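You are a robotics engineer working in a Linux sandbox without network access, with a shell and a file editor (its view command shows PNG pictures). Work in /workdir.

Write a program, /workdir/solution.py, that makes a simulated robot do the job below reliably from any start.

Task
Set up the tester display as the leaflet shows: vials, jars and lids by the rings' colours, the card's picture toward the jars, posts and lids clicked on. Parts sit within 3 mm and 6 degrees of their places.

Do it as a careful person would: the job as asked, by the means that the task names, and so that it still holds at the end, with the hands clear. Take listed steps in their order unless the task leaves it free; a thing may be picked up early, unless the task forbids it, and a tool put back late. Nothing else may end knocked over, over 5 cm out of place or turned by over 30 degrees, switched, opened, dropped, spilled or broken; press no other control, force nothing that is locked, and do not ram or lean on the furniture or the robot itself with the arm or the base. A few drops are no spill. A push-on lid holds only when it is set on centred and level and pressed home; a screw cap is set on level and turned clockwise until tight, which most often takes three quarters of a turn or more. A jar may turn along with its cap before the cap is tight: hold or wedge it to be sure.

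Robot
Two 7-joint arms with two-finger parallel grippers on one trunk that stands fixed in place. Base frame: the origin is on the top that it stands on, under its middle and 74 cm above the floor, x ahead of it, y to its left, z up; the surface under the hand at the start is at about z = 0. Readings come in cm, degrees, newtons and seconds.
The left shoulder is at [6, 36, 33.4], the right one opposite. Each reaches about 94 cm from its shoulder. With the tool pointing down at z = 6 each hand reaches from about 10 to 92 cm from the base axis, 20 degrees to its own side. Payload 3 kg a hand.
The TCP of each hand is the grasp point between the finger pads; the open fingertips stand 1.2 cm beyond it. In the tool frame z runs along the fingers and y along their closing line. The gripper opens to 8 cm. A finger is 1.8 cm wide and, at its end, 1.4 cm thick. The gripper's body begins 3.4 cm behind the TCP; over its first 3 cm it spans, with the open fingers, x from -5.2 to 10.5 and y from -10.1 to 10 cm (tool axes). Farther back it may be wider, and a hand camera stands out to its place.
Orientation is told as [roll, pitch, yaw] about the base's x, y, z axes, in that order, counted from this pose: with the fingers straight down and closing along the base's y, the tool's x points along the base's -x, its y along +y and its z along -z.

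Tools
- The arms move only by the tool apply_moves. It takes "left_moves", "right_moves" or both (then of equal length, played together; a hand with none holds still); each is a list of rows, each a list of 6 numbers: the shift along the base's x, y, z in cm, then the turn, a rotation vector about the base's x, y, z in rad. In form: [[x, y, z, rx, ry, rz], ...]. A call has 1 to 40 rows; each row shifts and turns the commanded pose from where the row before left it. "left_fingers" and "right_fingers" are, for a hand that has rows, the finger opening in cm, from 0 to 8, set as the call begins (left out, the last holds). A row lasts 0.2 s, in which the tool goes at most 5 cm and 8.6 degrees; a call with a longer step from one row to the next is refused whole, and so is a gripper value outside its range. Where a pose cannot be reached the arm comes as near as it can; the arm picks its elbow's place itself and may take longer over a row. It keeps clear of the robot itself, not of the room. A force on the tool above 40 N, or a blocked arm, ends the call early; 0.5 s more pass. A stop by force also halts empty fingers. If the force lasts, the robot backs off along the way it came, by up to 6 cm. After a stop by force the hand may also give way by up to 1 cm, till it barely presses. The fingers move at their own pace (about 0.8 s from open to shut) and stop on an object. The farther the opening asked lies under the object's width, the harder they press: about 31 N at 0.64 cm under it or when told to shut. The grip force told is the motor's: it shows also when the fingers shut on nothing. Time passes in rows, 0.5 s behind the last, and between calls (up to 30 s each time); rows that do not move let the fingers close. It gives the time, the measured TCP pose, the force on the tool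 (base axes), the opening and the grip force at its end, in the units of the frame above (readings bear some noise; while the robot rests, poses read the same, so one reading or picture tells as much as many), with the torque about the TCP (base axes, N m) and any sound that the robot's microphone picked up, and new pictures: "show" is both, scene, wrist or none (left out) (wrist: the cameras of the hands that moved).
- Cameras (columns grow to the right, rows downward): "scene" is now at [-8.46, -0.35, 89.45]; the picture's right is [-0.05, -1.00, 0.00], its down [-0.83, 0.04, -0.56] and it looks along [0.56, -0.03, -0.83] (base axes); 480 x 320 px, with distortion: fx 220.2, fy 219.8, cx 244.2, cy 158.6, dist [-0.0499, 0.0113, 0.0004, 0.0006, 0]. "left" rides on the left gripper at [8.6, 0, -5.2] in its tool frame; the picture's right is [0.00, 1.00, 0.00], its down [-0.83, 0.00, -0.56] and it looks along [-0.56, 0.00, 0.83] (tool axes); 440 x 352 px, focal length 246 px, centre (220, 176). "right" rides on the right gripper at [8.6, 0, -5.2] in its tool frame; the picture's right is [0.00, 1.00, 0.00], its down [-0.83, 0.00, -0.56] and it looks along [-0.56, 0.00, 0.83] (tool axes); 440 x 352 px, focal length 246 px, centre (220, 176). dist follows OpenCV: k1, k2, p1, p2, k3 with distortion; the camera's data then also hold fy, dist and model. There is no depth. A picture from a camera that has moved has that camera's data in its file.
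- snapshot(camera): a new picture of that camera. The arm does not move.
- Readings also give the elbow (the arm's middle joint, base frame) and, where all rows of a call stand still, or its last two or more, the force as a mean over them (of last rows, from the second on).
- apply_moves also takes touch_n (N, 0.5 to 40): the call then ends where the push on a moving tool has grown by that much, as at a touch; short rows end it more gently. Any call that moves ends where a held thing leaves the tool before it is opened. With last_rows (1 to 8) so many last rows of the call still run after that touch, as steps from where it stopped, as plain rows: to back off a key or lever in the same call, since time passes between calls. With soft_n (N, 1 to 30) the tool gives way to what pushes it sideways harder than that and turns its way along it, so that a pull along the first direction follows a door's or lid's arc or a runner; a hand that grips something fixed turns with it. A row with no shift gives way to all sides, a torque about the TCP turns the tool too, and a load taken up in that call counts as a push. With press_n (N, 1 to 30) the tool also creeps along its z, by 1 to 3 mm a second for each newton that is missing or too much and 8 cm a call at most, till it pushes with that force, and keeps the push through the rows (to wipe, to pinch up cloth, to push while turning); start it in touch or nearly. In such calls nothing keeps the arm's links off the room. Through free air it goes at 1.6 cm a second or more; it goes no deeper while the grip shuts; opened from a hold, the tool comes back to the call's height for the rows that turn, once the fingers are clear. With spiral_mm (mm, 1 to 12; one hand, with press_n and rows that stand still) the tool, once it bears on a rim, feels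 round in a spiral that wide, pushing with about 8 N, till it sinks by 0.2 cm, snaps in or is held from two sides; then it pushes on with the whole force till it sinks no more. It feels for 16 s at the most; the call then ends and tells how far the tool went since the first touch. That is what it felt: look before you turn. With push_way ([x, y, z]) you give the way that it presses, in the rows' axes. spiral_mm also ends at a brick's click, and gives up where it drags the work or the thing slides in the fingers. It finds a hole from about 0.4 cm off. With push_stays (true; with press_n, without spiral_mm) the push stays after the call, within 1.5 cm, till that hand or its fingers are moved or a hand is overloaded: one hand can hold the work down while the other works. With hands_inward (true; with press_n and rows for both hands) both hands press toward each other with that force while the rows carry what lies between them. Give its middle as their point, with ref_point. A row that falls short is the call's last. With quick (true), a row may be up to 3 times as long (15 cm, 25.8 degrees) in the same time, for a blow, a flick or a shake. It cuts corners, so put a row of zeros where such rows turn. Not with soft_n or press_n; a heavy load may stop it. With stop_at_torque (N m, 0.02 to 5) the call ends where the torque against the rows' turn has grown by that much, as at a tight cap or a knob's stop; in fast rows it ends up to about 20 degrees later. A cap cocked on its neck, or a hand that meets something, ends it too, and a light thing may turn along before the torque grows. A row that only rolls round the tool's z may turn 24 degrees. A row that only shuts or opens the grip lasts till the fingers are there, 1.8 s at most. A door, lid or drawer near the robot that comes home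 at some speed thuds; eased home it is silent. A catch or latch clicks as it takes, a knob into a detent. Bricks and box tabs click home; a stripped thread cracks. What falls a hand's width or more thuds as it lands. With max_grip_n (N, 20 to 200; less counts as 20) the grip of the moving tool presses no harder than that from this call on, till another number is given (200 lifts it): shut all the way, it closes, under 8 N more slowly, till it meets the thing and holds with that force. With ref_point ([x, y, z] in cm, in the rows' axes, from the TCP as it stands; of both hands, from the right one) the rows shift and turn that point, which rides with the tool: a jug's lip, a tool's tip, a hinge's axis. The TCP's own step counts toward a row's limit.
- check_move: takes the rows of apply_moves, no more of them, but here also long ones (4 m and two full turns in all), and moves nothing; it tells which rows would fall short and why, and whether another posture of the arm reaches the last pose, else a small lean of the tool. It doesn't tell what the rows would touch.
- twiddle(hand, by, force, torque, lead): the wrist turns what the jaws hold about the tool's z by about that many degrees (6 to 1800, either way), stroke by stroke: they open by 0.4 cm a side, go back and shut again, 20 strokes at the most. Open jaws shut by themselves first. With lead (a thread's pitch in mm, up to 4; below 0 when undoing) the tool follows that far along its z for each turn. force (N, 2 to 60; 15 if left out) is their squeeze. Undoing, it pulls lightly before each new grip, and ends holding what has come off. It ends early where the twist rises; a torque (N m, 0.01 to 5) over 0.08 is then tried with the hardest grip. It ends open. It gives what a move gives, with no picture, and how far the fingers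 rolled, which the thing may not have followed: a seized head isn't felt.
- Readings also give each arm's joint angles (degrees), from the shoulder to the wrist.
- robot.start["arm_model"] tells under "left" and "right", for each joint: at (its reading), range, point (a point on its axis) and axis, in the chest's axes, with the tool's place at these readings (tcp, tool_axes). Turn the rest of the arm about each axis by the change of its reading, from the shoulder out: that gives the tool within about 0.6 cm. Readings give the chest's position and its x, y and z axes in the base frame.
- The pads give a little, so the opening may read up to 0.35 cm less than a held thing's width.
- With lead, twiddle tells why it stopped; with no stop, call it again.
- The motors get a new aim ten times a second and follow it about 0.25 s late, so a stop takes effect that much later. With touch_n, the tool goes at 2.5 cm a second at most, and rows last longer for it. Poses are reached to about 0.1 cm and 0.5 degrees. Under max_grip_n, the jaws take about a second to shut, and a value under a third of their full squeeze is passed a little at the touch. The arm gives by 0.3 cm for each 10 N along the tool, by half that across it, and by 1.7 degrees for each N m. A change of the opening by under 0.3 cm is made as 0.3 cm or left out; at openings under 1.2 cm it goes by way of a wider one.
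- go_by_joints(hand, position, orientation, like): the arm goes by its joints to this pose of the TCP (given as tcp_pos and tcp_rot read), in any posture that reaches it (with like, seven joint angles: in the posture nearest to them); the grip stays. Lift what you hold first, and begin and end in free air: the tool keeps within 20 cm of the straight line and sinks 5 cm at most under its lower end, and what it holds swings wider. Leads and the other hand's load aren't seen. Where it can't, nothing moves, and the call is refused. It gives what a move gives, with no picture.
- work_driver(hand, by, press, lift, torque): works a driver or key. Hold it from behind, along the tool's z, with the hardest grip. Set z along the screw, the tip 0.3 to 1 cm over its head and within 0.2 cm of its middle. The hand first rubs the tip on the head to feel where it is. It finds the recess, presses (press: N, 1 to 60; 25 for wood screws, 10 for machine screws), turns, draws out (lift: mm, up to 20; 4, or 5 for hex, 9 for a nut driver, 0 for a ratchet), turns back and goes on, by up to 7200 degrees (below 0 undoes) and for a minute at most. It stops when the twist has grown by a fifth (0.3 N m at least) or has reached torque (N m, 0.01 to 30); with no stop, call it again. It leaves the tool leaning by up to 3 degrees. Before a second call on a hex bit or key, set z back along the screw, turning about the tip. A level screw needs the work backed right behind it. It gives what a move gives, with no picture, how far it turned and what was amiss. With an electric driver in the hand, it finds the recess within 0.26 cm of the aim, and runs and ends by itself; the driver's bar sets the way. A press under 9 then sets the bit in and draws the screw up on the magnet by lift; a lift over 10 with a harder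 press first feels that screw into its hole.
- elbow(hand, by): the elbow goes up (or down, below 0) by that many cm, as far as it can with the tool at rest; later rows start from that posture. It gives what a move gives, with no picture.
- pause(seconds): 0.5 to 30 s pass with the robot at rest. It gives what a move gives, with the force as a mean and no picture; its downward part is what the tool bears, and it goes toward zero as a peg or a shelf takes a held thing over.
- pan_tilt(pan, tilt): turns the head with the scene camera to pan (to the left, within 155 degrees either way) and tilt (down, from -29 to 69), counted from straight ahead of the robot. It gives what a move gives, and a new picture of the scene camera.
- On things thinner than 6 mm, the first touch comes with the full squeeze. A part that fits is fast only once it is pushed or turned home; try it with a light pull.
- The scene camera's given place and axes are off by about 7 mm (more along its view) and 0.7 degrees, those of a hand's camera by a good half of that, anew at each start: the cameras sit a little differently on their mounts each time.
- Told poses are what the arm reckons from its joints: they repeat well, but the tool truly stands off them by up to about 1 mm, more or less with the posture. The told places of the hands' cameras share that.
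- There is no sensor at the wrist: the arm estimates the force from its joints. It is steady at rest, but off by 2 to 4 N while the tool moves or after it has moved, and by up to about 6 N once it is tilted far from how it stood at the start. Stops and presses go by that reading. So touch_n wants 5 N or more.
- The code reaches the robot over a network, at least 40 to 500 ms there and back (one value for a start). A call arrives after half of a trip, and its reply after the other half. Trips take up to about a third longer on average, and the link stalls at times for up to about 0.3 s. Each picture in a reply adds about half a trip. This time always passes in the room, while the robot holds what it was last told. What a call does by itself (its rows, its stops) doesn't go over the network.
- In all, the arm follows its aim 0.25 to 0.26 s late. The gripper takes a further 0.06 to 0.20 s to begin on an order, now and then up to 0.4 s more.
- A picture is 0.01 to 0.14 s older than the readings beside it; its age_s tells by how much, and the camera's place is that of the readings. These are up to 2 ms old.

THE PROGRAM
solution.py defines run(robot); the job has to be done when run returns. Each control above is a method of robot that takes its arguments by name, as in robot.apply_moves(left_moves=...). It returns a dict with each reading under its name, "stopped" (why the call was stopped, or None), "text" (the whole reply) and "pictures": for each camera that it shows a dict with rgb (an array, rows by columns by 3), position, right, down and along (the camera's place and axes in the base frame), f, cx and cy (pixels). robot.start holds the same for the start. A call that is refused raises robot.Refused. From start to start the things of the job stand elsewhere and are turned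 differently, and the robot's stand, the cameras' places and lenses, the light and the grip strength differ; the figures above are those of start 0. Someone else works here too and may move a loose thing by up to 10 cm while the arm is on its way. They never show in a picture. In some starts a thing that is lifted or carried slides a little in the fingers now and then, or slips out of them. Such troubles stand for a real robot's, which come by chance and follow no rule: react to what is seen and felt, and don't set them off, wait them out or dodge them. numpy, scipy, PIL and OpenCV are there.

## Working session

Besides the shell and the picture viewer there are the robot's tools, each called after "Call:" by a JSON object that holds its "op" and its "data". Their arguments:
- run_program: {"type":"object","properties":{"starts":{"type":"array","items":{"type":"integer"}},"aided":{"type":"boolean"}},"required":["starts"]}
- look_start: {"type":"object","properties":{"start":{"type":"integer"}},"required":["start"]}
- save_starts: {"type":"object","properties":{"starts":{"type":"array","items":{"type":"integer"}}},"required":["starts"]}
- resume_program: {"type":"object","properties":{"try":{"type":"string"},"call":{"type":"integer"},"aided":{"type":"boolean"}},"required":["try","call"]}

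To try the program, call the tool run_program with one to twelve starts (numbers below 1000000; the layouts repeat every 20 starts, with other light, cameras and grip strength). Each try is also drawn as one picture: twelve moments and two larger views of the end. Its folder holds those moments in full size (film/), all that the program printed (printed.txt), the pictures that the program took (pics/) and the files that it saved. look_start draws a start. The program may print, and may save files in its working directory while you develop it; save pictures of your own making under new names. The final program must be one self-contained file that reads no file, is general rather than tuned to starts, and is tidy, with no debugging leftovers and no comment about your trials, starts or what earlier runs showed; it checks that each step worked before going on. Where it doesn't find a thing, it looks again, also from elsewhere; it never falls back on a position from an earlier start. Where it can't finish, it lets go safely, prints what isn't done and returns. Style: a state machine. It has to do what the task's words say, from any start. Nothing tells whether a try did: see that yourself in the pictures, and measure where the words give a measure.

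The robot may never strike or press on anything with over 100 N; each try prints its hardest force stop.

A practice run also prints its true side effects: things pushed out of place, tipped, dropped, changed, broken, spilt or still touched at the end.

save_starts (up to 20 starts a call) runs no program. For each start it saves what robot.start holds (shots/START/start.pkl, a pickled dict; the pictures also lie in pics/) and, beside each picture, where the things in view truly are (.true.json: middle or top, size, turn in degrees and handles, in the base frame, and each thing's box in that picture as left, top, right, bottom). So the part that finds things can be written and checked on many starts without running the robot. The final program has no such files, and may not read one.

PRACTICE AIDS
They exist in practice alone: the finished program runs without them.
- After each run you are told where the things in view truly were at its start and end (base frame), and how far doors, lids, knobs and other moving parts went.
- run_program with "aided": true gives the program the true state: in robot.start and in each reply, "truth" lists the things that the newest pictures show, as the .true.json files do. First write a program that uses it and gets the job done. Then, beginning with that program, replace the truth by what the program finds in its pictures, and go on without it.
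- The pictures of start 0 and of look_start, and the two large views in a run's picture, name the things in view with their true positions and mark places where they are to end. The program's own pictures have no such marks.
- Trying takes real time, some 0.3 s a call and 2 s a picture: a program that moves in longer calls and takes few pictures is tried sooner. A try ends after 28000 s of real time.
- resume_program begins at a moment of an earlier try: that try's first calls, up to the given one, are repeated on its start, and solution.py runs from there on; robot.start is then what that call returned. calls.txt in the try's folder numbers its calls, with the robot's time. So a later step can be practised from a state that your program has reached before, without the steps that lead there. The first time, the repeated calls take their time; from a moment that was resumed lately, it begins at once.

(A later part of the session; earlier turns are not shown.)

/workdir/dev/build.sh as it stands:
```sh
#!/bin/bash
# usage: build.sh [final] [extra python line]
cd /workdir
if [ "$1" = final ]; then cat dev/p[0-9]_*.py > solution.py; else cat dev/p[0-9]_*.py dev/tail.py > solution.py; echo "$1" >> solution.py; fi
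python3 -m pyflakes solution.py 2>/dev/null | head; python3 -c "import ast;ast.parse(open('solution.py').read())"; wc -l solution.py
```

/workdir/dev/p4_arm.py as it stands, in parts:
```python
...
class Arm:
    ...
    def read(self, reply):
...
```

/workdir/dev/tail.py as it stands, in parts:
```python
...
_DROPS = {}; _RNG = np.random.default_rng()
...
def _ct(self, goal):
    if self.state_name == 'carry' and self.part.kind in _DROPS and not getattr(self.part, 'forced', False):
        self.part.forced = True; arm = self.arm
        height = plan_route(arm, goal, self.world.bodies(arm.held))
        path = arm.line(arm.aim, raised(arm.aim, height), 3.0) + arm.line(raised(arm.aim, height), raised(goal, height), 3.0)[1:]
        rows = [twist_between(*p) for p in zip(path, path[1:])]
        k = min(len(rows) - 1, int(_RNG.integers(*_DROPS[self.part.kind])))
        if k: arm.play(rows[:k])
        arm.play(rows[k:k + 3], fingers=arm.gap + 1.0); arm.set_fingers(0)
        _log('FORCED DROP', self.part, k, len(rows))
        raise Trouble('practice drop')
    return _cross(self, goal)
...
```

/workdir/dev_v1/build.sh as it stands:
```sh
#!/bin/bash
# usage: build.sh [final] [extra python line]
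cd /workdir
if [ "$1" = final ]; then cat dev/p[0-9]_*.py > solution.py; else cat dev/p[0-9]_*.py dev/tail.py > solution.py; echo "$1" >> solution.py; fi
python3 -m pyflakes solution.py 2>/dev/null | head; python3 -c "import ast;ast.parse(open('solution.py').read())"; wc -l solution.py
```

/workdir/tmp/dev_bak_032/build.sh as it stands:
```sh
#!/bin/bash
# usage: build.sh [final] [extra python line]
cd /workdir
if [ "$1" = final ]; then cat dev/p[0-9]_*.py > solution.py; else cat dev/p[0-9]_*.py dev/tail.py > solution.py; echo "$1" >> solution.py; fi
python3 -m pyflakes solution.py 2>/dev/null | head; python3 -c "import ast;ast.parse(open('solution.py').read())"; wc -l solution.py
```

```bash
cd /workdir/dev && python3 - <<'E'
s=open('tail.py').read()
s=s.replace("""    if self.state_name == 'carry' and self.part.kind in _DROPS and not getattr(self.part, 'forced', False):
        self.part.forced = True; arm = self.arm
""","""    first = self.state_name == 'carry' and not getattr(self.part, 'forced', False)
    if first: self.part.forced = True
    if first and self.part.kind in _DROPS and _RNG.random() < _DROPS[self.part.kind][2]:
        arm = self.arm
""").replace("_RNG.integers(*_DROPS[self.part.kind])","_RNG.integers(*_DROPS[self.part.kind][:2])")
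open('tail.py','w').write(s)
E
./build.sh "_DROPS={'lid':(0,9,.75),'jar':(0,9,.5),'vial':(0,8,.3),'post':(0,10,.35),'riser':(0,6,.25)}; _STOP = lambda job, name: job.setbacks > 26"
```

```text
2233 solution.py
```

Call:
{"op": "run_program", "data": {"starts": [41,43,45,46,47,50,51,52,56,58]}}

```text
start 41: the program ran to its end; ended at 1388 s after 567 calls; force stops 0; side effects: none; picture: runs/034_start41/film.png
truly, at the start (base frame, cm): display plinth middle [53.6, -4.3, 1.3], turned 157.0 degrees; display riser middle [47.6, -29.9, 2.6], turned 122.0 degrees; header card middle [36.2, -32.5, 4.8], turned 90.0 degrees; pink serum vial middle [58.0, -29.7, 3.8], turned 90.0 degrees; pink cream jar middle [59.0, 20.5, 2.2], turned 90.0 degrees; teal serum vial middle [66.0, -40.9, 3.2], turned -92.0 degrees; teal cream jar middle [67.0, 18.6, 1.6], turned 165.0 degrees; orange serum vial middle [66.5, -23.7, 3.2], turned 60.0 degrees; orange cream jar middle [52.0, 20.5, 2.2], turned 90.0 degrees; purple serum vial middle [67.0, -35.9, 3.2], turned 108.0 degrees; purple cream jar middle [52.0, 27.7, 2.2], turned 90.0 degrees; card post middle [41.0, 35.5, 4.6], turned 90.0 degrees; card post middle [52.0, 35.5, 4.6], turned 90.0 degrees; pink jar lid middle [38.0, 27.7, 1.3], turned 90.0 degrees; teal jar lid middle [38.0, 20.5, 1.3], turned 90.0 degrees; orange jar lid middle [44.0, 25.9, 1.3], turned -104.0 degrees
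truly, at the end (base frame, cm): display plinth middle [53.7, -4.3, 1.3], turned 157.0 degrees; display riser middle [53.2, -5.6, 3.4], turned 156.0 degrees; header card middle [50.8, -10.8, 11.8], turned 157.0 degrees; pink serum vial middle [61.2, -9.0, 7.4], turned 104.0 degrees; pink cream jar middle [63.8, -2.7, 3.0], turned 74.0 degrees; teal serum vial middle [55.9, -6.7, 7.4], turned -46.0 degrees; orange serum vial middle [50.6, -4.4, 7.4], turned 105.0 degrees; orange cream jar middle [53.1, 1.9, 3.0], turned -39.0 degrees; purple serum vial middle [45.2, -2.1, 7.4], turned -117.0 degrees; purple cream jar middle [47.9, 4.2, 3.0], turned 60.0 degrees; card post middle [57.3, -13.6, 5.4], turned 157.0 degrees; card post middle [44.4, -8.0, 5.4], turned 157.0 degrees; pink jar lid middle [63.8, -2.7, 4.5], turned 60.0 degrees; teal jar lid middle [58.6, -0.4, 4.5], turned 122.0 degrees; orange jar lid middle [53.1, 1.9, 4.5], turned -100.0 degrees; purple jar lid middle [50.5, 13.7, 1.9], turned -153.0 degrees
carry (post): practice drop
post: set
post: set
carry (riser): practice drop
riser: set
card: set
pink vial: set
purple vial: set
orange vial: set
teal vial: set
orange jar: set
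pink jar: set
purple jar: set
teal jar: set
carry (purple lid): practice drop
carry (orange lid): practice drop
orange lid: set
pink lid: set
carry (teal lid): practice drop
teal lid: set
find_stopover (purple lid): no grip is free and in reach
find_stopover (purple lid): no grip is free and in reach
find_stopover (purple lid): no grip is free and in reach
find_stopover (purple lid): no grip is free and in reach
find_stopover (purple lid): no grip is free and in reach
find_stopover (purple lid): no grip is free and in reach
find_stopover (purple lid): no grip is free and in reach
find_stopover (purple lid): no grip is free and in reach
find_stopover (purple lid): no grip is free and in reach
Not done: purple lid
calls 567 pics 127 sim 1388s real 3155s

start 43: the program ran to its end; ended at 1270 s after 664 calls; force stops 0; side effects: none; picture: runs/034_start43/film.png
truly, at the start (base frame, cm): display plinth middle [54.0, -6.2, 1.3], turned 177.0 degrees; display riser middle [49.1, -42.2, 2.6], turned 21.0 degrees; header card middle [35.8, -35.0, 4.8], turned 89.0 degrees; pink serum vial middle [65.7, -32.9, 3.2], turned 168.0 degrees; pink cream jar middle [58.8, 13.0, 2.2], turned 125.0 degrees; teal serum vial middle [67.4, -48.5, 3.2], turned 119.0 degrees; teal cream jar middle [67.2, 25.3, 1.6], turned -176.0 degrees; orange serum vial middle [54.2, -29.6, 3.8], turned 10.0 degrees; orange cream jar middle [51.4, 13.3, 2.2], turned -147.0 degrees; purple serum vial middle [66.1, -42.4, 3.2], turned -77.0 degrees; purple cream jar middle [52.0, 22.7, 2.2], turned 90.0 degrees; card post middle [41.0, 30.5, 4.6], turned 90.0 degrees; card post middle [52.0, 30.5, 4.6], turned 90.0 degrees; pink jar lid middle [38.0, 22.7, 1.3], turned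 90.0 degrees; teal jar lid middle [38.0, 15.5, 1.3], turned 90.0 degrees; orange jar lid middle [45.0, 22.7, 1.3], turned 90.0 degrees
truly, at the end (base frame, cm): display plinth middle [54.1, -6.2, 1.3], turned 177.0 degrees; display riser middle [54.0, -7.5, 3.4], turned -3.0 degrees; header card middle [53.8, -13.2, 11.8], turned 177.0 degrees; pink serum vial middle [62.7, -7.9, 7.4], turned -118.0 degrees; pink cream jar middle [63.0, -1.1, 3.0], turned 125.0 degrees; teal serum vial middle [56.8, -7.7, 7.4], turned 138.0 degrees; teal cream jar middle [57.2, -0.8, 3.0], turned 153.0 degrees; orange serum vial middle [51.0, -7.4, 7.4], turned -9.0 degrees; orange cream jar middle [51.4, -0.5, 3.0], turned -115.0 degrees; purple serum vial middle [45.2, -7.1, 7.4], turned -46.0 degrees; purple cream jar middle [45.7, -0.3, 3.0], turned 60.0 degrees; card post middle [46.7, -12.9, 5.4], turned 177.0 degrees; card post middle [60.7, -13.6, 5.4], turned 177.0 degrees; pink jar lid middle [63.0, -1.1, 4.5], turned 53.0 degrees; teal jar lid middle [57.2, -0.8, 4.5], turned 148.0 degrees; orange jar lid middle [51.4, -0.5, 4.5], turned 82.0 degrees
post: set
carry (post): practice drop
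find_stopover (post): no grip is free and in reach
approach (post): no grip is free and in reach
find_stopover (post): no grip is free and in reach
post: set
riser: set
card: set
orange vial: set
pink vial: set
carry (purple vial): practice drop
purple vial: set
align (teal vial): the right hand was stopped: stopped in row 8 (right hand): the force on the tool changed by as much as was asked; the commanded pose now lies on the row's line, as far along as the tool got
teal vial: set
purple jar: set
pink jar: set
carry (orange jar): practice drop
orange jar: set
teal jar: set
carry (purple lid): practice drop
purple lid: set
carry (orange lid): practice drop
orange lid: set
teal lid: set
carry (pink lid): practice drop
pink lid: set
The display is set up.
calls 664 pics 148 sim 1270s real 1597s

start 45: the program ran to its end; ended at 1024 s after 557 calls; force stops 0; side effects: none; picture: runs/034_start45/film.png
truly, at the start (base frame, cm): display plinth middle [49.4, 10.5, 1.3], turned 176.0 degrees; display riser middle [65.5, -15.6, 2.4], turned -100.0 degrees; header card middle [36.2, -22.5, 4.8], turned 90.0 degrees; pink serum vial middle [53.6, -21.1, 3.8], turned 64.0 degrees; pink cream jar middle [67.1, 35.5, 1.6], turned 4.0 degrees; teal serum vial middle [52.7, -30.4, 3.8], turned 130.0 degrees; teal cream jar middle [60.8, 38.6, 2.2], turned 43.0 degrees; orange serum vial middle [54.1, -14.2, 3.8], turned 113.0 degrees; orange cream jar middle [52.0, 30.5, 2.2], turned 90.0 degrees; purple serum vial middle [58.0, -25.3, 3.8], turned 90.0 degrees; purple cream jar middle [52.0, 37.7, 2.2], turned 90.0 degrees; card post middle [41.0, 45.5, 4.6], turned 90.0 degrees; card post middle [52.0, 45.5, 4.6], turned 90.0 degrees; pink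 jar lid middle [38.0, 37.7, 1.3], turned 90.0 degrees; teal jar lid middle [38.0, 30.5, 1.3], turned 90.0 degrees; orange jar lid middle [45.0, 37.7, 1.3], turned 90.0 degrees
truly, at the end (base frame, cm): display plinth middle [49.4, 10.5, 1.3], turned 176.0 degrees; display riser middle [49.3, 9.1, 3.4], turned 176.0 degrees; header card middle [48.9, 3.4, 11.8], turned 176.0 degrees; pink serum vial middle [58.0, 8.6, 7.4], turned 153.0 degrees; pink cream jar middle [58.4, 15.4, 3.0], turned -11.0 degrees; teal serum vial middle [52.2, 9.0, 7.4], turned 115.0 degrees; teal cream jar middle [52.7, 15.7, 3.0], turned 14.0 degrees; orange serum vial middle [46.4, 9.4, 7.4], turned 127.0 degrees; orange cream jar middle [46.9, 16.1, 3.0], turned 75.0 degrees; purple serum vial middle [40.6, 9.8, 7.4], turned 90.0 degrees; purple cream jar middle [41.1, 16.6, 3.0], turned 85.0 degrees; card post middle [55.9, 2.9, 5.4], turned 176.0 degrees; card post middle [41.9, 3.9, 5.4], turned 176.0 degrees; pink jar lid middle [58.4, 15.4, 4.5], turned 105.0 degrees; teal jar lid middle [52.7, 15.7, 4.5], turned -151.0 degrees; orange jar lid middle [46.9, 16.1, 4.5], turned 120.0 degrees
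carry (post): practice drop
post: set
carry (post): practice drop
post: set
carry (riser): practice drop
riser: set
card: set
pink vial: set
orange vial: set
purple vial: set
teal vial: set
orange jar: set
pink jar: set
teal jar: set
carry (purple jar): practice drop
purple jar: set
orange lid: set
carry (purple lid): practice drop
purple lid: set
carry (pink lid): practice drop
teal lid: set
pink lid: set
The display is set up.
calls 556 pics 126 sim 1024s real 1264s

start 46: the program ran to its end; ended at 1139 s after 631 calls; force stops 0; side effects: none; picture: runs/034_start46/film.png
truly, at the start (base frame, cm): display plinth middle [55.5, 8.9, 1.3], turned 166.0 degrees; display riser middle [46.5, -22.5, 2.6], turned 90.0 degrees; header card middle [36.2, -22.5, 4.8], turned 90.0 degrees; pink serum vial middle [54.1, -20.8, 3.8], turned -143.0 degrees; pink cream jar middle [58.8, 30.9, 2.2], turned -173.0 degrees; teal serum vial middle [62.1, -27.1, 3.8], turned 103.0 degrees; teal cream jar middle [68.4, 35.4, 1.6], turned 37.0 degrees; orange serum vial middle [54.4, -12.6, 3.8], turned -8.0 degrees; orange cream jar middle [52.8, 31.2, 2.2], turned 93.0 degrees; purple serum vial middle [58.0, -25.3, 3.8], turned 90.0 degrees; purple cream jar middle [52.4, 38.3, 2.2], turned 93.0 degrees; card post middle [41.0, 45.5, 4.6], turned 93.0 degrees; card post middle [52.0, 46.1, 4.6], turned 93.0 degrees; pink jar lid middle [38.4, 37.6, 1.3], turned 93.0 degrees; teal jar lid middle [38.8, 30.4, 1.3], turned 93.0 degrees; orange jar lid middle [45.4, 38.0, 1.3], turned 93.0 degrees
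truly, at the end (base frame, cm): display plinth middle [55.6, 8.9, 1.3], turned 166.0 degrees; display riser middle [55.2, 7.6, 3.4], turned 166.0 degrees; header card middle [53.8, 2.0, 11.8], turned 166.0 degrees; pink serum vial middle [63.7, 5.5, 7.4], turned -94.0 degrees; pink cream jar middle [65.3, 12.0, 3.0], turned 174.0 degrees; teal serum vial middle [58.0, 6.9, 7.4], turned 156.0 degrees; teal cream jar middle [59.8, 13.5, 3.0], turned 19.0 degrees; orange serum vial middle [52.5, 8.3, 7.4], turned 36.0 degrees; orange cream jar middle [54.0, 14.9, 3.0], turned 72.0 degrees; purple serum vial middle [46.8, 9.7, 7.4], turned 162.0 degrees; purple cream jar middle [48.4, 16.4, 3.0], turned 63.0 degrees; card post middle [47.0, 3.7, 5.4], turned 166.0 degrees; card post middle [60.6, 0.2, 5.4], turned 166.0 degrees; pink jar lid middle [65.3, 12.0, 4.5], turned 93.0 degrees; teal jar lid middle [59.8, 13.5, 4.5], turned 172.0 degrees; orange jar lid middle [54.0, 14.9, 4.5], turned 106.0 degrees
carry (post): practice drop
post: set
carry (post): practice drop
post: set
approach (riser): it has been moved
riser: set
card: set
pink vial: set
orange vial: set
carry (purple vial): practice drop
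purple vial: set
teal vial: set
purple jar: set
orange jar: set
carry (pink jar): practice drop
pink jar: set
grasp (teal jar): the left hand was stopped: stopped in row 3 (left hand): the held thing left the tool; the commanded pose is now the measured one
teal jar: set
carry (purple lid): practice drop
purple lid: set
carry (orange lid): practice drop
orange lid: set
carry (teal lid): practice drop
teal lid: set
carry (pink lid): practice drop
pink lid: set
The display is set up.
calls 631 pics 138 sim 1139s real 1467s

start 47: the program ran to its end; ended at 701 s after 394 calls; force stops 0; side effects: tester vial orange on the floor; picture: runs/034_start47/film.png
truly, at the start (base frame, cm): display plinth middle [52.7, 0.0, 1.3], turned -167.0 degrees; display riser middle [42.6, -34.5, 2.6], turned -84.0 degrees; header card middle [36.2, -32.5, 4.8], turned 90.0 degrees; pink serum vial middle [53.8, -28.5, 3.8], turned 37.0 degrees; pink cream jar middle [68.5, 16.4, 1.6], turned 53.0 degrees; teal serum vial middle [67.5, -35.6, 3.2], turned 11.0 degrees; teal cream jar middle [59.0, 27.7, 2.2], turned 90.0 degrees; orange serum vial middle [58.5, -26.4, 3.8], turned -74.0 degrees; orange cream jar middle [52.0, 20.5, 2.2], turned 90.0 degrees; purple serum vial middle [54.5, -34.7, 3.8], turned -103.0 degrees; purple cream jar middle [50.0, 28.2, 2.2], turned 39.0 degrees; card post middle [41.0, 35.5, 4.6], turned 90.0 degrees; card post middle [52.0, 35.5, 4.6], turned 90.0 degrees; pink jar lid middle [38.0, 27.7, 1.3], turned 90.0 degrees; teal jar lid middle [38.0, 20.5, 1.3], turned 90.0 degrees; orange jar lid middle [43.7, 27.8, 1.3], turned -13.0 degrees
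truly, at the end (base frame, cm): display plinth middle [52.6, 0.0, 1.3], turned -167.0 degrees; display riser middle [52.9, -1.3, 3.4], turned 13.0 degrees; header card middle [54.2, -6.9, 11.8], turned -167.0 degrees; pink serum vial middle [61.4, 0.6, 7.4], turned -16.0 degrees; pink cream jar middle [68.5, 16.4, 1.6], turned 53.0 degrees; teal serum vial middle [55.7, -0.7, 7.4], turned 41.0 degrees; teal cream jar middle [59.0, 27.7, 2.2], turned 90.0 degrees; orange serum vial middle [90.5, -0.2, -72.9], turned -63.0 degrees; orange cream jar middle [52.0, 20.5, 2.2], turned 90.0 degrees; purple serum vial middle [44.4, -3.2, 7.4], turned -73.0 degrees; purple cream jar middle [50.0, 28.2, 2.2], turned 39.0 degrees; card post middle [47.4, -8.5, 5.4], turned 13.0 degrees; card post middle [61.0, -5.3, 5.4], turned 13.0 degrees; pink jar lid middle [38.0, 27.7, 1.3], turned 90.0 degrees; teal jar lid middle [38.0, 20.5, 1.3], turned 90.0 degrees; orange jar lid middle [43.7, 27.8, 1.3], turned -13.0 degrees
post: set
post: set
carry (riser): practice drop
riser: set
card: set
purple vial: set
carry (pink vial): practice drop
pink vial: set
carry (orange vial): practice drop
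teal vial: set
Not done: orange vial, pink jar, teal jar, orange jar, purple jar, pink lid, teal lid, orange lid, purple lid
calls 394 pics 89 sim 701s real 781s

start 50: the program ran to its end; ended at 1313 s after 649 calls; force stops 0; side effects: none; picture: runs/034_start50/film.png
truly, at the start (base frame, cm): display plinth middle [56.3, -2.3, 1.3], turned -85.0 degrees; display riser middle [46.0, -31.7, 2.6], turned 88.0 degrees; header card middle [35.7, -31.5, 4.8], turned 88.0 degrees; pink serum vial middle [67.3, -27.6, 3.2], turned -117.0 degrees; pink cream jar middle [61.0, 18.0, 2.2], turned 57.0 degrees; teal serum vial middle [52.7, -38.1, 3.8], turned -3.0 degrees; teal cream jar middle [67.7, 22.7, 1.6], turned -143.0 degrees; orange serum vial middle [61.2, -24.3, 3.8], turned 119.0 degrees; orange cream jar middle [52.0, 20.5, 2.2], turned 90.0 degrees; purple serum vial middle [66.0, -36.7, 3.2], turned 115.0 degrees; purple cream jar middle [54.1, 26.6, 2.2], turned 178.0 degrees; card post middle [41.0, 35.5, 4.6], turned 90.0 degrees; card post middle [52.0, 35.5, 4.6], turned 90.0 degrees; pink jar lid middle [38.0, 27.7, 1.3], turned 90.0 degrees; teal jar lid middle [38.0, 20.5, 1.3], turned 90.0 degrees; orange jar lid middle [45.0, 27.7, 1.3], turned 90.0 degrees
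truly, at the end (base frame, cm): display plinth middle [56.3, -2.3, 1.3], turned -85.0 degrees; display riser middle [57.6, -2.2, 3.4], turned 95.0 degrees; header card middle [63.3, -1.7, 11.8], turned -85.0 degrees; pink serum vial middle [56.8, 6.5, 7.4], turned -88.0 degrees; pink cream jar middle [50.1, 5.9, 3.0], turned 102.0 degrees; teal serum vial middle [57.3, 0.8, 7.4], turned -78.0 degrees; teal cream jar middle [50.6, 0.1, 3.0], turned -172.0 degrees; orange serum vial middle [57.9, -5.0, 7.4], turned 132.0 degrees; orange cream jar middle [51.1, -5.7, 3.0], turned 61.0 degrees; purple serum vial middle [58.5, -10.8, 7.4], turned 64.0 degrees; purple cream jar middle [51.6, -11.4, 3.0], turned 157.0 degrees; card post middle [64.0, -8.6, 5.4], turned 95.0 degrees; card post middle [62.7, 5.3, 5.4], turned 95.0 degrees; pink jar lid middle [50.1, 5.9, 4.5], turned 96.0 degrees; teal jar lid middle [50.6, 0.1, 4.5], turned 76.0 degrees; orange jar lid middle [51.1, -5.7, 4.5], turned 46.0 degrees
carry (post): practice drop
post: set
post: set
approach (riser): it is not where it was
carry (riser): practice drop
riser: set
card: set
carry (teal vial): practice drop
teal vial: set
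pink vial: set
carry (orange vial): practice drop
orange vial: set
carry (purple vial): practice drop
purple vial: set
purple jar: set
carry (orange jar): practice drop
orange jar: set
pink jar: set
teal jar: set
carry (purple lid): practice drop
purple lid: set
carry (pink lid): practice drop
pink lid: set
teal lid: set
carry (orange lid): practice drop
orange lid: set
purple lid: set
The display is set up.
calls 649 pics 145 sim 1313s real 1562s

start 51: the program ran to its end; ended at 1022 s after 607 calls; force stops 0; side effects: none; picture: runs/034_start51/film.png
truly, at the start (base frame, cm): display plinth middle [52.1, -6.9, 1.3], turned 151.0 degrees; display riser middle [42.4, -34.0, 2.6], turned -85.0 degrees; header card middle [36.2, -37.5, 4.8], turned 90.0 degrees; pink serum vial middle [55.1, -33.4, 3.8], turned 84.0 degrees; pink cream jar middle [64.9, 20.2, 1.6], turned -37.0 degrees; teal serum vial middle [60.1, -49.4, 3.8], turned -54.0 degrees; teal cream jar middle [59.0, 22.7, 2.2], turned 90.0 degrees; orange serum vial middle [57.2, -27.2, 3.8], turned -109.0 degrees; orange cream jar middle [52.0, 15.5, 2.2], turned 90.0 degrees; purple serum vial middle [65.6, -38.5, 3.2], turned 116.0 degrees; purple cream jar middle [52.8, 24.5, 2.2], turned -142.0 degrees; card post middle [41.0, 30.5, 4.6], turned 90.0 degrees; card post middle [52.0, 30.5, 4.6], turned 90.0 degrees; pink jar lid middle [38.0, 22.7, 1.3], turned 90.0 degrees; teal jar lid middle [38.0, 15.5, 1.3], turned 90.0 degrees; orange jar lid middle [45.0, 22.7, 1.3], turned 90.0 degrees
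truly, at the end (base frame, cm): display plinth middle [52.1, -7.0, 1.3], turned 151.0 degrees; display riser middle [51.5, -8.2, 3.4], turned -29.0 degrees; header card middle [48.7, -13.2, 11.8], turned 151.0 degrees; pink serum vial middle [59.1, -12.5, 7.4], turned 141.0 degrees; pink cream jar middle [62.3, -6.4, 3.0], turned -55.0 degrees; teal serum vial middle [54.1, -9.7, 7.4], turned -14.0 degrees; teal cream jar middle [57.3, -3.5, 3.0], turned 94.0 degrees; orange serum vial middle [49.0, -6.8, 7.4], turned -19.0 degrees; orange cream jar middle [52.3, -0.7, 3.0], turned 73.0 degrees; purple serum vial middle [43.9, -3.9, 7.4], turned 176.0 degrees; purple cream jar middle [47.2, 2.0, 3.0], turned 158.0 degrees; card post middle [42.6, -9.8, 5.4], turned 151.0 degrees; card post middle [54.8, -16.6, 5.4], turned 151.0 degrees; pink jar lid middle [62.3, -6.4, 4.5], turned 60.0 degrees; teal jar lid middle [57.3, -3.5, 4.5], turned 82.0 degrees; orange jar lid middle [52.3, -0.7, 4.5], turned 89.0 degrees
post: set
post: set
riser: set
card: set
pink vial: set
purple vial: set
orange vial: set
carry (teal vial): practice drop
align (teal vial): the display is not seen where it stood
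teal vial: set
purple jar: set
carry (teal jar): practice drop
teal jar: set
carry (orange jar): practice drop
orange jar: set
grasp (pink jar): the left hand was stopped: stopped in row 4 (left hand): the held thing left the tool; the commanded pose is now the measured one
pink jar: set
carry (purple lid): practice drop
purple lid: set
carry (orange lid): practice drop
orange lid: set
carry (teal lid): practice drop
teal lid: set
pink lid: set
The display is set up.
calls 607 pics 143 sim 1022s real 1323s

start 52: the program ran to its end; ended at 1020 s after 512 calls; force stops 0; side effects: none; picture: runs/034_start52/film.png
truly, at the start (base frame, cm): display plinth middle [51.7, -0.9, 1.3], turned 151.0 degrees; display riser middle [48.3, -32.4, 2.6], turned -107.0 degrees; header card middle [35.8, -33.1, 4.8], turned 90.0 degrees; pink serum vial middle [66.0, -26.5, 3.2], turned 172.0 degrees; pink cream jar middle [61.3, 18.3, 2.2], turned -124.0 degrees; teal serum vial middle [60.5, -38.7, 3.8], turned 93.0 degrees; teal cream jar middle [59.0, 27.7, 2.2], turned 90.0 degrees; orange serum vial middle [57.5, -24.5, 3.8], turned 90.0 degrees; orange cream jar middle [50.6, 17.0, 2.2], turned -1.0 degrees; purple serum vial middle [62.4, -33.6, 3.8], turned -101.0 degrees; purple cream jar middle [52.0, 27.7, 2.2], turned 90.0 degrees; card post middle [41.0, 35.5, 4.6], turned 90.0 degrees; card post middle [52.0, 35.5, 4.6], turned 90.0 degrees; pink jar lid middle [38.0, 27.7, 1.3], turned 90.0 degrees; teal jar lid middle [37.4, 19.5, 1.3], turned 63.0 degrees; orange jar lid middle [45.0, 27.7, 1.3], turned 90.0 degrees
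truly, at the end (base frame, cm): display plinth middle [51.4, -1.2, 1.3], turned 151.0 degrees; display riser middle [50.7, -2.3, 3.4], turned 151.0 degrees; header card middle [48.1, -7.4, 11.8], turned 151.0 degrees; pink serum vial middle [58.3, -6.6, 7.4], turned -171.0 degrees; pink cream jar middle [61.7, -0.6, 3.0], turned -139.0 degrees; teal serum vial middle [53.3, -3.6, 7.4], turned 158.0 degrees; teal cream jar middle [56.6, 2.2, 3.0], turned 59.0 degrees; orange serum vial middle [48.2, -0.8, 7.4], turned 93.0 degrees; orange cream jar middle [51.6, 5.0, 3.0], turned -61.0 degrees; purple serum vial middle [43.2, 2.0, 7.4], turned 50.0 degrees; purple cream jar middle [46.5, 7.8, 3.0], turned 72.0 degrees; card post middle [41.9, -4.0, 5.4], turned 151.0 degrees; card post middle [54.1, -10.8, 5.4], turned -29.0 degrees; pink jar lid middle [61.7, -0.6, 4.5], turned 60.0 degrees; teal jar lid middle [56.6, 2.2, 4.5], turned 63.0 degrees; orange jar lid middle [51.6, 5.0, 4.5], turned 74.0 degrees
post: set
post: set
riser: set
card: set
pink vial: set
orange vial: set
purple vial: set
teal vial: set
pink jar: set
carry (purple jar): practice drop
purple jar: set
teal jar: set
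orange jar: set
carry (purple lid): practice drop
purple lid: set
teal lid: set
carry (orange lid): practice drop
orange lid: set
pink lid: set
The display is set up.
calls 512 pics 118 sim 1020s real 1279s

start 56: the program ran to its end; ended at 937 s after 306 calls; force stops 0; side effects: none; picture: runs/034_start56/film.png
truly, at the start (base frame, cm): display plinth middle [51.3, -2.7, 1.3], turned 171.0 degrees; display riser middle [66.5, -33.7, 2.3], turned 97.0 degrees; header card middle [36.2, -32.5, 4.8], turned 90.0 degrees; pink serum vial middle [56.3, -31.5, 3.8], turned 82.0 degrees; pink cream jar middle [67.5, 23.9, 1.6], turned 57.0 degrees; teal serum vial middle [48.5, -36.9, 3.8], turned 176.0 degrees; teal cream jar middle [59.0, 25.9, 2.2], turned 91.0 degrees; orange serum vial middle [55.0, -27.1, 3.8], turned 113.0 degrees; orange cream jar middle [52.1, 18.6, 2.2], turned 91.0 degrees; purple serum vial middle [58.0, -35.3, 3.8], turned 90.0 degrees; purple cream jar middle [52.0, 25.8, 2.2], turned 91.0 degrees; card post middle [40.9, 33.4, 4.6], turned 91.0 degrees; card post middle [51.9, 33.6, 4.6], turned 91.0 degrees; pink jar lid middle [38.0, 25.6, 1.3], turned 91.0 degrees; teal jar lid middle [38.1, 18.4, 1.3], turned 91.0 degrees; orange jar lid middle [45.0, 25.7, 1.3], turned 91.0 degrees
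truly, at the end (base frame, cm): display plinth middle [51.2, -2.8, 1.3], turned 170.0 degrees; display riser middle [51.0, -4.2, 3.4], turned 171.0 degrees; header card middle [49.9, -9.8, 11.8], turned 170.0 degrees; pink serum vial middle [59.6, -5.6, 7.4], turned 172.0 degrees; pink cream jar middle [67.5, 23.9, 1.6], turned 57.0 degrees; teal serum vial middle [43.2, -40.9, 1.7], turned 128.0 degrees; teal cream jar middle [59.0, 25.9, 2.2], turned 91.0 degrees; orange serum vial middle [48.2, -3.6, 7.4], turned 113.0 degrees; orange cream jar middle [52.1, 18.6, 2.2], turned 91.0 degrees; purple serum vial middle [42.5, -2.8, 7.4], turned 150.0 degrees; purple cream jar middle [52.0, 25.8, 2.2], turned 91.0 degrees; card post middle [56.9, -11.0, 5.4], turned 171.0 degrees; card post middle [43.1, -8.6, 5.4], turned -10.0 degrees; pink jar lid middle [38.0, 25.6, 1.3], turned 91.0 degrees; teal jar lid middle [38.1, 18.4, 1.3], turned 91.0 degrees; orange jar lid middle [45.0, 25.7, 1.3], turned 91.0 degrees
post: set
post: set
riser: set
card: set
orange vial: set
pink vial: set
purple vial: set
carry (teal vial): practice drop
approach (teal vial): the right hand has no posture for its goal
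find_stopover (teal vial): no grip is free and in reach
approach (teal vial): the right hand has no posture for its goal
approach (teal vial): the right hand has no posture for its goal
approach (teal vial): the right hand has no posture for its goal
approach (teal vial): the right hand has no posture for its goal
approach (teal vial): the right hand has no posture for its goal
approach (teal vial): the right hand has no posture for its goal
approach (teal vial): the right hand has no posture for its goal
Not done: teal vial, pink jar, teal jar, orange jar, purple jar, pink lid, teal lid, orange lid, purple lid
calls 306 pics 70 sim 936s real 2355s

start 58: the program ran to its end; ended at 975 s after 418 calls; force stops 0; side effects: tester jar teal on the floor; picture: runs/034_start58/film.png
truly, at the start (base frame, cm): display plinth middle [47.1, 5.9, 1.3], turned -48.0 degrees; display riser middle [58.6, -18.2, 2.6], turned 111.0 degrees; header card middle [55.7, -32.7, 4.8], turned 135.0 degrees; pink serum vial middle [70.0, -14.6, 3.8], turned 102.0 degrees; pink cream jar middle [34.8, 23.2, 2.2], turned 122.0 degrees; teal serum vial middle [83.1, -19.6, 3.2], turned 59.0 degrees; teal cream jar middle [33.8, 34.6, 1.6], turned -66.0 degrees; orange serum vial middle [64.8, -10.3, 3.8], turned 155.0 degrees; orange cream jar middle [29.3, 15.9, 2.2], turned 135.0 degrees; purple serum vial middle [81.0, -14.7, 3.2], turned 34.0 degrees; purple cream jar middle [22.4, 20.7, 2.2], turned 40.0 degrees; card post middle [11.0, 18.7, 4.6], turned 135.0 degrees; card post middle [18.7, 26.5, 4.6], turned 135.0 degrees; pink jar lid middle [14.4, 11.1, 1.3], turned 135.0 degrees; teal jar lid middle [19.4, 6.0, 1.3], turned 135.0 degrees; orange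 jar lid middle [19.3, 16.1, 1.3], turned 135.0 degrees
truly, at the end (base frame, cm): display plinth middle [47.1, 5.9, 1.3], turned -48.0 degrees; display riser middle [48.0, 6.9, 3.4], turned 132.0 degrees; header card middle [52.3, 10.7, 11.8], turned -48.0 degrees; pink serum vial middle [42.2, 13.3, 7.4], turned 131.0 degrees; pink cream jar middle [37.1, 8.6, 3.0], turned 92.0 degrees; teal serum vial middle [46.0, 9.0, 7.4], turned 88.0 degrees; teal cream jar middle [78.3, 72.5, -72.4], turned -75.0 degrees; orange serum vial middle [49.9, 4.7, 7.4], turned 128.0 degrees; orange cream jar middle [44.9, 0.0, 3.0], turned 105.0 degrees; purple serum vial middle [53.8, 0.4, 7.4], turned 94.0 degrees; purple cream jar middle [48.8, -4.3, 3.0], turned 25.0 degrees; card post middle [57.0, 5.5, 5.4], turned 132.0 degrees; card post middle [47.6, 15.9, 5.4], turned 132.0 degrees; pink jar lid middle [14.4, 11.1, 1.3], turned 135.0 degrees; teal jar lid middle [19.4, 6.0, 1.3], turned 135.0 degrees; orange jar lid middle [19.3, 16.1, 1.3], turned 135.0 degrees
post: set
post: set
carry (riser): practice drop
riser: set
card: set
carry (orange vial): practice drop
orange vial: set
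pink vial: set
purple vial: set
teal vial: set
orange jar: set
pink jar: set
purple jar: set
carry (teal jar): practice drop
find_stopover (teal jar): no grip is free and in reach
find_stopover (teal jar): no grip is free and in reach
find_stopover (teal jar): no grip is free and in reach
find_stopover (teal jar): no grip is free and in reach
find_stopover (teal jar): no grip is free and in reach
find_stopover (teal jar): no grip is free and in reach
find_stopover (teal jar): no grip is free and in reach
find_stopover (teal jar): no grip is free and in reach
find_stopover (teal jar): no grip is free and in reach
Not done: teal jar, pink lid, teal lid, orange lid, purple lid
calls 418 pics 95 sim 975s real 1487s
```

```bash
cd /workdir/runs/034_start56 && awk '/FORCED DROP/{f=1} f' log.txt | grep -v "apply\|go_by" | cut -c1-200 | head -42; cd ../034_start41; echo; awk '/FORCED DROP purple lid/{f=1} f' log.txt | grep "purple lid" | cut -c1-200 | head -24
```

```text
[253   545s r 677] FORCED DROP teal vial 3 17
[253   545s r 677] !! TROUBLE carry teal vial practice drop
[253   545s r 677] == recover teal vial h16.68 off [ -5.39 -32.22]
[256   549s r 680] == choose_part teal vial 
[256   549s r 680] == find_parts teal vial 
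[259   552s r 683]     pic 61 right
[259   552s r 683]   find 61 teal vial q0.97 v1.00 (45.79,-39.14,1.36) y32.3 t90.8
[259   552s r 683]   find 61 orange jar q0.00 v0.00 
[259   552s r 683]   find 61 orange jar q0.00 v0.00 
[259   552s r 683] == choose_part teal vial 
[259   552s r 686]   plan teal vial (45.79,-39.14,1.36) y132.3 t90.8 None 2.8s
[259   552s r 686] == approach teal vial 
[259   552s r 690]   plan teal vial (45.79,-39.14,1.36) y132.3 t90.8 None 4.2s
[259   552s r 690] == find_stopover teal vial 
[263   562s r 697]     pic 62 right
[263   562s r 697]   match 62 teal vial q0.96 v1.00 (45.84,-39.22,1.35) y133.6 t91.1 d [ 0.04 -0.08 -0.01]
[263   562s r 700]   plan teal vial (45.81,-39.18,1.47) y133.0 t91.0 None 3.0s
[263   562s r 703]   plan teal vial (45.81,-39.18,1.47) y133.0 t91.0 ('left', (3.6, 2.2, 0.0, 0.0, 10, 0.0, 0.0), -60, -101, np.float64(2.24)) 2.9s
[263   562s r 703]   plan teal vial (45.81,-39.18,1.47) y133.0 t91.0 ('left', (3.6, 2.2, 0.0, 0.0, 10, 0.0, 0.0), -60, -101, np.float64(2.24)) 0.4s
[263   562s r 704]   plan teal vial (45.81,-39.18,1.47) y133.0 t91.0 ('left', (3.6, 2.2, 0.0, 0.0, 10, 0.0, 0.0), -60, -101, np.float64(2.24)) 0.4s
[263   562s r 704]   plan teal vial (45.81,-39.18,1.47) y133.0 t91.0 ('left', (3.6, 2.2, 0.0, 0.0, 10, 0.0, 0.0), -60, -101, np.float64(2.24)) 0.8s
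[263   562s r 706]   plan teal vial (45.81,-39.18,1.47) y133.0 t91.0 ('left', (3.6, 2.2, 0.0, 0.0, 10, 0.0, 0.0), -60, -101, np.float64(2.24)) 1.1s
[263   562s r 707]   plan teal vial (45.81,-39.18,1.47) y133.0 t91.0 ('left', (3.6, 2.2, 0.0, 0.0, 10, 0.0, 0.0), -60, -101, np.float64(2.24)) 1.1s
[263   562s r 707]   plan teal vial (45.81,-39.18,1.47) y133.0 t91.0 ('left', (3.6, 2.2, 0.0, 0.0, 10, 0.0, 0.0), -60, -101, np.float64(2.24)) 0.8s
[263   562s r 708]   plan teal vial (45.81,-39.18,1.47) y133.0 t91.0 ('left', (3.6, 2.2, 0.0, 0.0, 10, 0.0, 0.0), -60, -101, np.float64(2.24)) 1.0s
[263   562s r 709]   plan teal vial (45.81,-39.18,1.47) y133.0 t91.0 ('left', (3.6, 2.2, 0.0, 0.0, 10, 0.0, 0.0), -60, -101, np.float64(2.24)) 0.8s
[263   562s r 710]   plan teal vial (45.81,-39.18,1.47) y133.0 t91.0 ('left', (3.6, 2.2, 0.0, 0.0, 10, 0.0, 0.0), -60, -101, np.float64(2.24)) 1.0s
[263   562s r 711]   plan teal vial (45.81,-39.18,1.47) y133.0 t91.0 ('left', (3.6, 2.2, 0.0, 0.0, 10, 0.0, 0.0), -60, -101, np.float64(2.24)) 1.2s
[263   562s r 713]   plan teal vial (45.81,-39.18,1.47) y133.0 t91.0 ('left', (3.6, 2.2, 0.0, 0.0, 10, 0.0, 0.0), -60, -101, np.float64(2.24)) 1.2s
[263   562s r 714]   plan teal vial (45.81,-39.18,1.47) y133.0 t91.0 ('right', (4.0, 2.2, 0, 0, -70, 0.55, 1.3), 38, 79, np.float64(2.62)) 1.1s
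[263   562s r 714]   plan teal vial (45.81,-39.18,1.47) y133.0 t91.0 ('right', (4.0, 2.2, 0, 0, -70, 0.55, 1.3), 68, 79, np.float64(2.59)) 0.3s
[263   562s r 714]   plan teal vial (45.81,-39.18,1.47) y133.0 t91.0 ('right', (4.0, 2.2, 0, 0, -70, 0.55, 1.3), 98, 79, np.float64(2.6)) 0.3s
[263   562s r 715]   plan teal vial (45.81,-39.18,1.47) y133.0 t91.0 ('right', (4.0, 2.2, 0, 0, -70, 0.55, 1.3), 128, 79, np.float64(2.65)) 0.3s
[263   562s r 715]   plan teal vial (45.81,-39.18,1.47) y133.0 t91.0 ('right', (4.0, 2.2, 0, 0, -70, 0.55, 1.3), 158, 79, np.float64(2.7)) 0.3s
[263   562s r 715]   plan teal vial (45.81,-39.18,1.47) y133.0 t91.0 ('right', (4.0, 2.2, 0, 0, -70, 0.55, 1.3), -172, 79, np.float64(2.77)) 0.3s
[263   562s r 716]   plan teal vial (45.81,-39.18,1.47) y133.0 t91.0 ('right', (4.0, 2.2, 0, 0, -70, 0.55, 1.3), -142, 79, np.float64(3.33)) 0.4s
[263   562s r 716]   plan teal vial (45.81,-39.18,1.47) y133.0 t91.0 ('left', (4.0, 2.2, 0, 0, 48, 0.55, 1.2), 68, -101, np.float64(2.6)) 0.2s
[263   562s r 716]   plan teal vial (45.81,-39.18,1.47) y133.0 t91.0 ('left', (4.0, 2.2, 0, 0, 48, 0.55, 1.2), 98, -101, np.float64(2.88)) 0.2s
[263   562s r 716]   plan teal vial (45.81,-39.18,1.47) y133.0 t91.0 ('left', (4.0, 2.2, 0, 0, 48, 0.55, 1.2), 128, -101, np.float64(2.73)) 0.2s
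[263   562s r 717]   plan teal vial (45.81,-39.18,1.47) y133.0 t91.0 ('left', (4.0, 2.2, 0, 0, 48, 0.55, 1.2), 158, -101, np.float64(2.28)) 0.2s
[263   562s r 717]   plan teal vial (45.81,-39.18,1.47) y133.0 t91.0 ('left', (4.0, 2.2, 0, 0, 48, 0.55, 1.2), -172, -101, np.float64(2.73)) 0.5s
[263   562s r 718]   plan teal vial (45.81,-39.18,1.47) y133.0 t91.0 None 0.5s

[399   782s r 917] FORCED DROP purple lid 8 9
[399   782s r 917] !! TROUBLE carry purple lid practice drop
[399   782s r 917] == recover purple lid h6.23 off [-0.05  0.  ]
[402   787s r 921] == choose_part purple lid 
[402   787s r 921] == find_parts purple lid 
[405   792s r 930]   find 95 purple lid q0.00 v0.00 
[411   806s r 946]   find 97 purple lid q0.92 v1.00 (50.69,13.06,1.60) y113.4 t81.3
[411   806s r 946] == choose_part purple lid 
[411   806s r 954]   plan purple lid (50.69,13.06,1.60) y-145.0 t81.3 None 2.6s
[429   840s r1003]   plan purple lid (50.77,13.11,1.76) y-146.0 t83.2 None 2.4s
[453   890s r1080]   plan purple lid (50.77,13.16,1.83) y-146.8 t83.5 None 1.9s
[476   935s r1133]   plan purple lid (50.77,13.16,1.83) y-146.8 t83.5 None 1.3s
[494   975s r1170]   plan purple lid (50.77,13.16,1.83) y-146.8 t83.6 None 0.9s
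[518  1018s r1229]   plan purple lid (50.77,13.16,1.83) y-146.8 t83.6 None 0.9s
[518  1018s r1229] == approach purple lid 
[518  1018s r1230]   plan purple lid (50.77,13.16,1.83) y-146.8 t83.6 None 1.0s
[518  1018s r1230] == find_stopover purple lid 
[522  1028s r1238]   match 119 purple lid q0.95 v1.00 (50.73,13.15,1.86) y-145.6 t83.7 d [-0.04 -0.01  0.03]
[522  1028s r1239]   plan purple lid (50.77,13.16,1.83) y-146.7 t83.6 None 1.2s
[522  1028s r1240]   plan purple lid (50.77,13.16,1.83) y-146.7 t83.6 ('left', (1.5, 3.76, 0.0, 0.0, 8, 0.0, 0.0), -120, -141, np.float64(1.93)) 1.0s
[522  1028s r1241]   plan purple lid (50.77,13.16,1.83) y-146.7 t83.6 ('left', (1.5, 3.76, 0.0, 0.0, 8, 0.0, 0.0), -120, -141, np.float64(1.93)) 0.0s
[522  1028s r1241]   plan purple lid (50.77,13.16,1.83) y-146.7 t83.6 ('left', (1.5, 3.76, 0.0, 0.0, 8, 0.0, 0.0), -120, -141, np.float64(1.93)) 0.0s
[522  1028s r1241]   plan purple lid (50.77,13.16,1.83) y-146.7 t83.6 ('left', (1.5, 3.76, 0.0, 0.0, 8, 0.0, 0.0), -120, -141, np.float64(1.93)) 0.1s
[522  1028s r1241]   plan purple lid (50.77,13.16,1.83) y-146.7 t83.6 ('left', (1.5, 3.76, 0.0, 0.0, 8, 0.0, 0.0), -120, -141, np.float64(1.93)) 0.1s
```

```bash
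cd /workdir/dev && cat lib.py | head -70; ls ../runs/034_start41/pics | tail -6
```

```text
import warnings, glob, json, pickle, time, os
import numpy as np, cv2
_src=''.join(open(f).read() for f in sorted(glob.glob('/workdir/dev/p[0-9]_*.py')))
if not os.path.exists('/workdir/tmp/sol.py') or open('/workdir/tmp/sol.py').read()!=_src:
    open(f'/workdir/tmp/sol{os.getpid()}','w').write(_src); os.replace(f'/workdir/tmp/sol{os.getpid()}','/workdir/tmp/sol.py')
import sys; sys.path.insert(0,'/workdir/tmp'); sys.path.insert(0,'/workdir/dev')
from sol import *
from mont import mont
np.set_printoptions(precision=2,suppress=True,linewidth=200)
def load(png):
    p=json.load(open(png[:-4]+'.json')); p['rgb']=cv2.imread(png)[:,:,::-1].copy(); return p
def draw(view,items,sc=2,crop=None,text=None):
    im=cv2.resize((np.sqrt(view.linear)*255).astype(np.uint8)[:,:,::-1],None,fx=sc,fy=sc,interpolation=cv2.INTER_CUBIC); U=[]
    for s,pose in items:
        px=np.linalg.norm(apply(pose,s.middle)-view.eye)/view.focal
        o=outline_of(s,pose,view.eye,max(1.5,7/sc)*px,0.02)
        uv=(view.project(apply(pose,o.points))+.5)*sc-.5; U.append(uv)
        for u in np.clip(uv,-9999,9999): cv2.circle(im,tuple(int(round(a)) for a in u),1 if sc>1.5 else 0,(0,255,0),-1)
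    if crop:
        U=np.vstack(U); m=(U.min(0)+U.max(0))/2
        im=cv2.getRectSubPix(im,crop,(float(np.clip(m[0],0,im.shape[1]-1)),float(np.clip(m[1],0,im.shape[0]-1))))
    if text: cv2.putText(im,text,(4,16),0,0.5,(0,0,255),1)
    return im
def truth(s):
    return json.load(open(f'/workdir/shots/{s%20}/pics/000_scene.true.json'))['things']
def draw_fit(view,shape,pose,sc=4,crop=(600,400),blockers=(),text=None):
    im=cv2.resize((np.sqrt(view.linear)*255).astype(np.uint8)[:,:,::-1],None,fx=sc,fy=sc,interpolation=cv2.INTER_CUBIC)
    pixel=max(np.linalg.norm(apply(pose,shape.middle)-view.eye),8.0)/view.focal
    o=visible_outline(view,shape,pose,view.may_hide(shape,pose,blockers))[0]
    uv=(view.project(apply(pose,shape.skin))+.5)*sc-.5
    if len(o.points):
        off,w,n=find_edges(view,o,pose,1.5)
        uv=(view.project(apply(pose,o.points))+.5)*sc-.5
        g=np.minimum(2*w,1)*ramp(np.abs(off),1.3,0.6)
        for u,k,st in zip(np.clip(uv,-9999,9999),g,np.linalg.norm(o.step,axis=1)): cv2.circle(im,tuple(int(round(a)) for a in u),2 if st>.7 and sc>2.5 else 1,(0,int(255*k),int(255*(1-k))),-1)
    if crop:
        m=(uv.min(0)+uv.max(0))/2
        im=cv2.getRectSubPix(im,crop,(float(np.clip(m[0],0,im.shape[1]-1)),float(np.clip(m[1],0,im.shape[0]-1))))
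    if text: cv2.putText(im,text,(4,16),0,0.5,(0,0,255),1)
    return im

class Run:
    def __init__(s,name):
        s.dir=glob.glob(f'/workdir/runs/{name}*')[0] if not name.startswith('/') else name
        s.rec=pickle.load(open(s.dir+'/rec.pkl','rb'))
        s.pics=[f for f in sorted(glob.glob(s.dir+'/pics/*.png'),key=lambda f:int(f.split('/')[-1].split('_')[0])) if not f.split('/')[-1].startswith('000_')]
        s.first=min(r['n'] for r in s.rec) if s.rec else 1
        s.off=0
    def view(s,r):
        v=View(load(s.pics[r['n']-1-s.off]),r['gains'],r['mount'])
        if r['tool'] is not None: v.blockers=[(fingers_shape(r['gap']),r['tool'])]
        return v
    def get(s,n,thing=None,kind=None): return [r for r in s.rec if r['n']==n and (thing is None or r['thing']==thing) and (kind is None or r['kind']==kind)]
    def show(s,n,thing,sc=4,crop=(560,460),kind=None,i=-1):
        r=s.get(n,thing,kind)[i]
        return draw_fit(s.view(r),shape_of(thing),r['pose'],sc,crop,others(r),f"{n} {thing} q{r['q']:.2f}")
_sh={}
def shape_of(name):
    if name not in _sh:
        w=name.split()
        _sh[name]=plinth_shape(COLOURS) if name=='plinth' else globals()[w[-1]+'_shape'](*w[:-1])
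    return _sh[name]
def others(r): return [(shape_of(n),p) for n,p in r['others']]
def ps(p): return f'({p[0,3]:.2f},{p[1,3]:.2f},{p[2,3]:.2f}) y{yaw_of(p):.1f} t{tilt_of(p):.1f}'
def plinth_of(R):
    r=[r for r in R.rec if r['thing']=='plinth'][0]
    return plinth_shape(read_rings([(R.view(r),r['pose'])])[1])
def overlay(view,items,sc,centre,size,text=''):
    """items: (shape,pose,blockers)"""
    im=cv2.resize((np.sqrt(view.linear)*255).astype(np.uint8)[:,:,::-1],None,fx=sc,fy=sc,interpolation=cv2.INTER_CUBIC)
607_left.json
607_left.png
614_right.json
614_right.png
620_left.json
620_left.png
```

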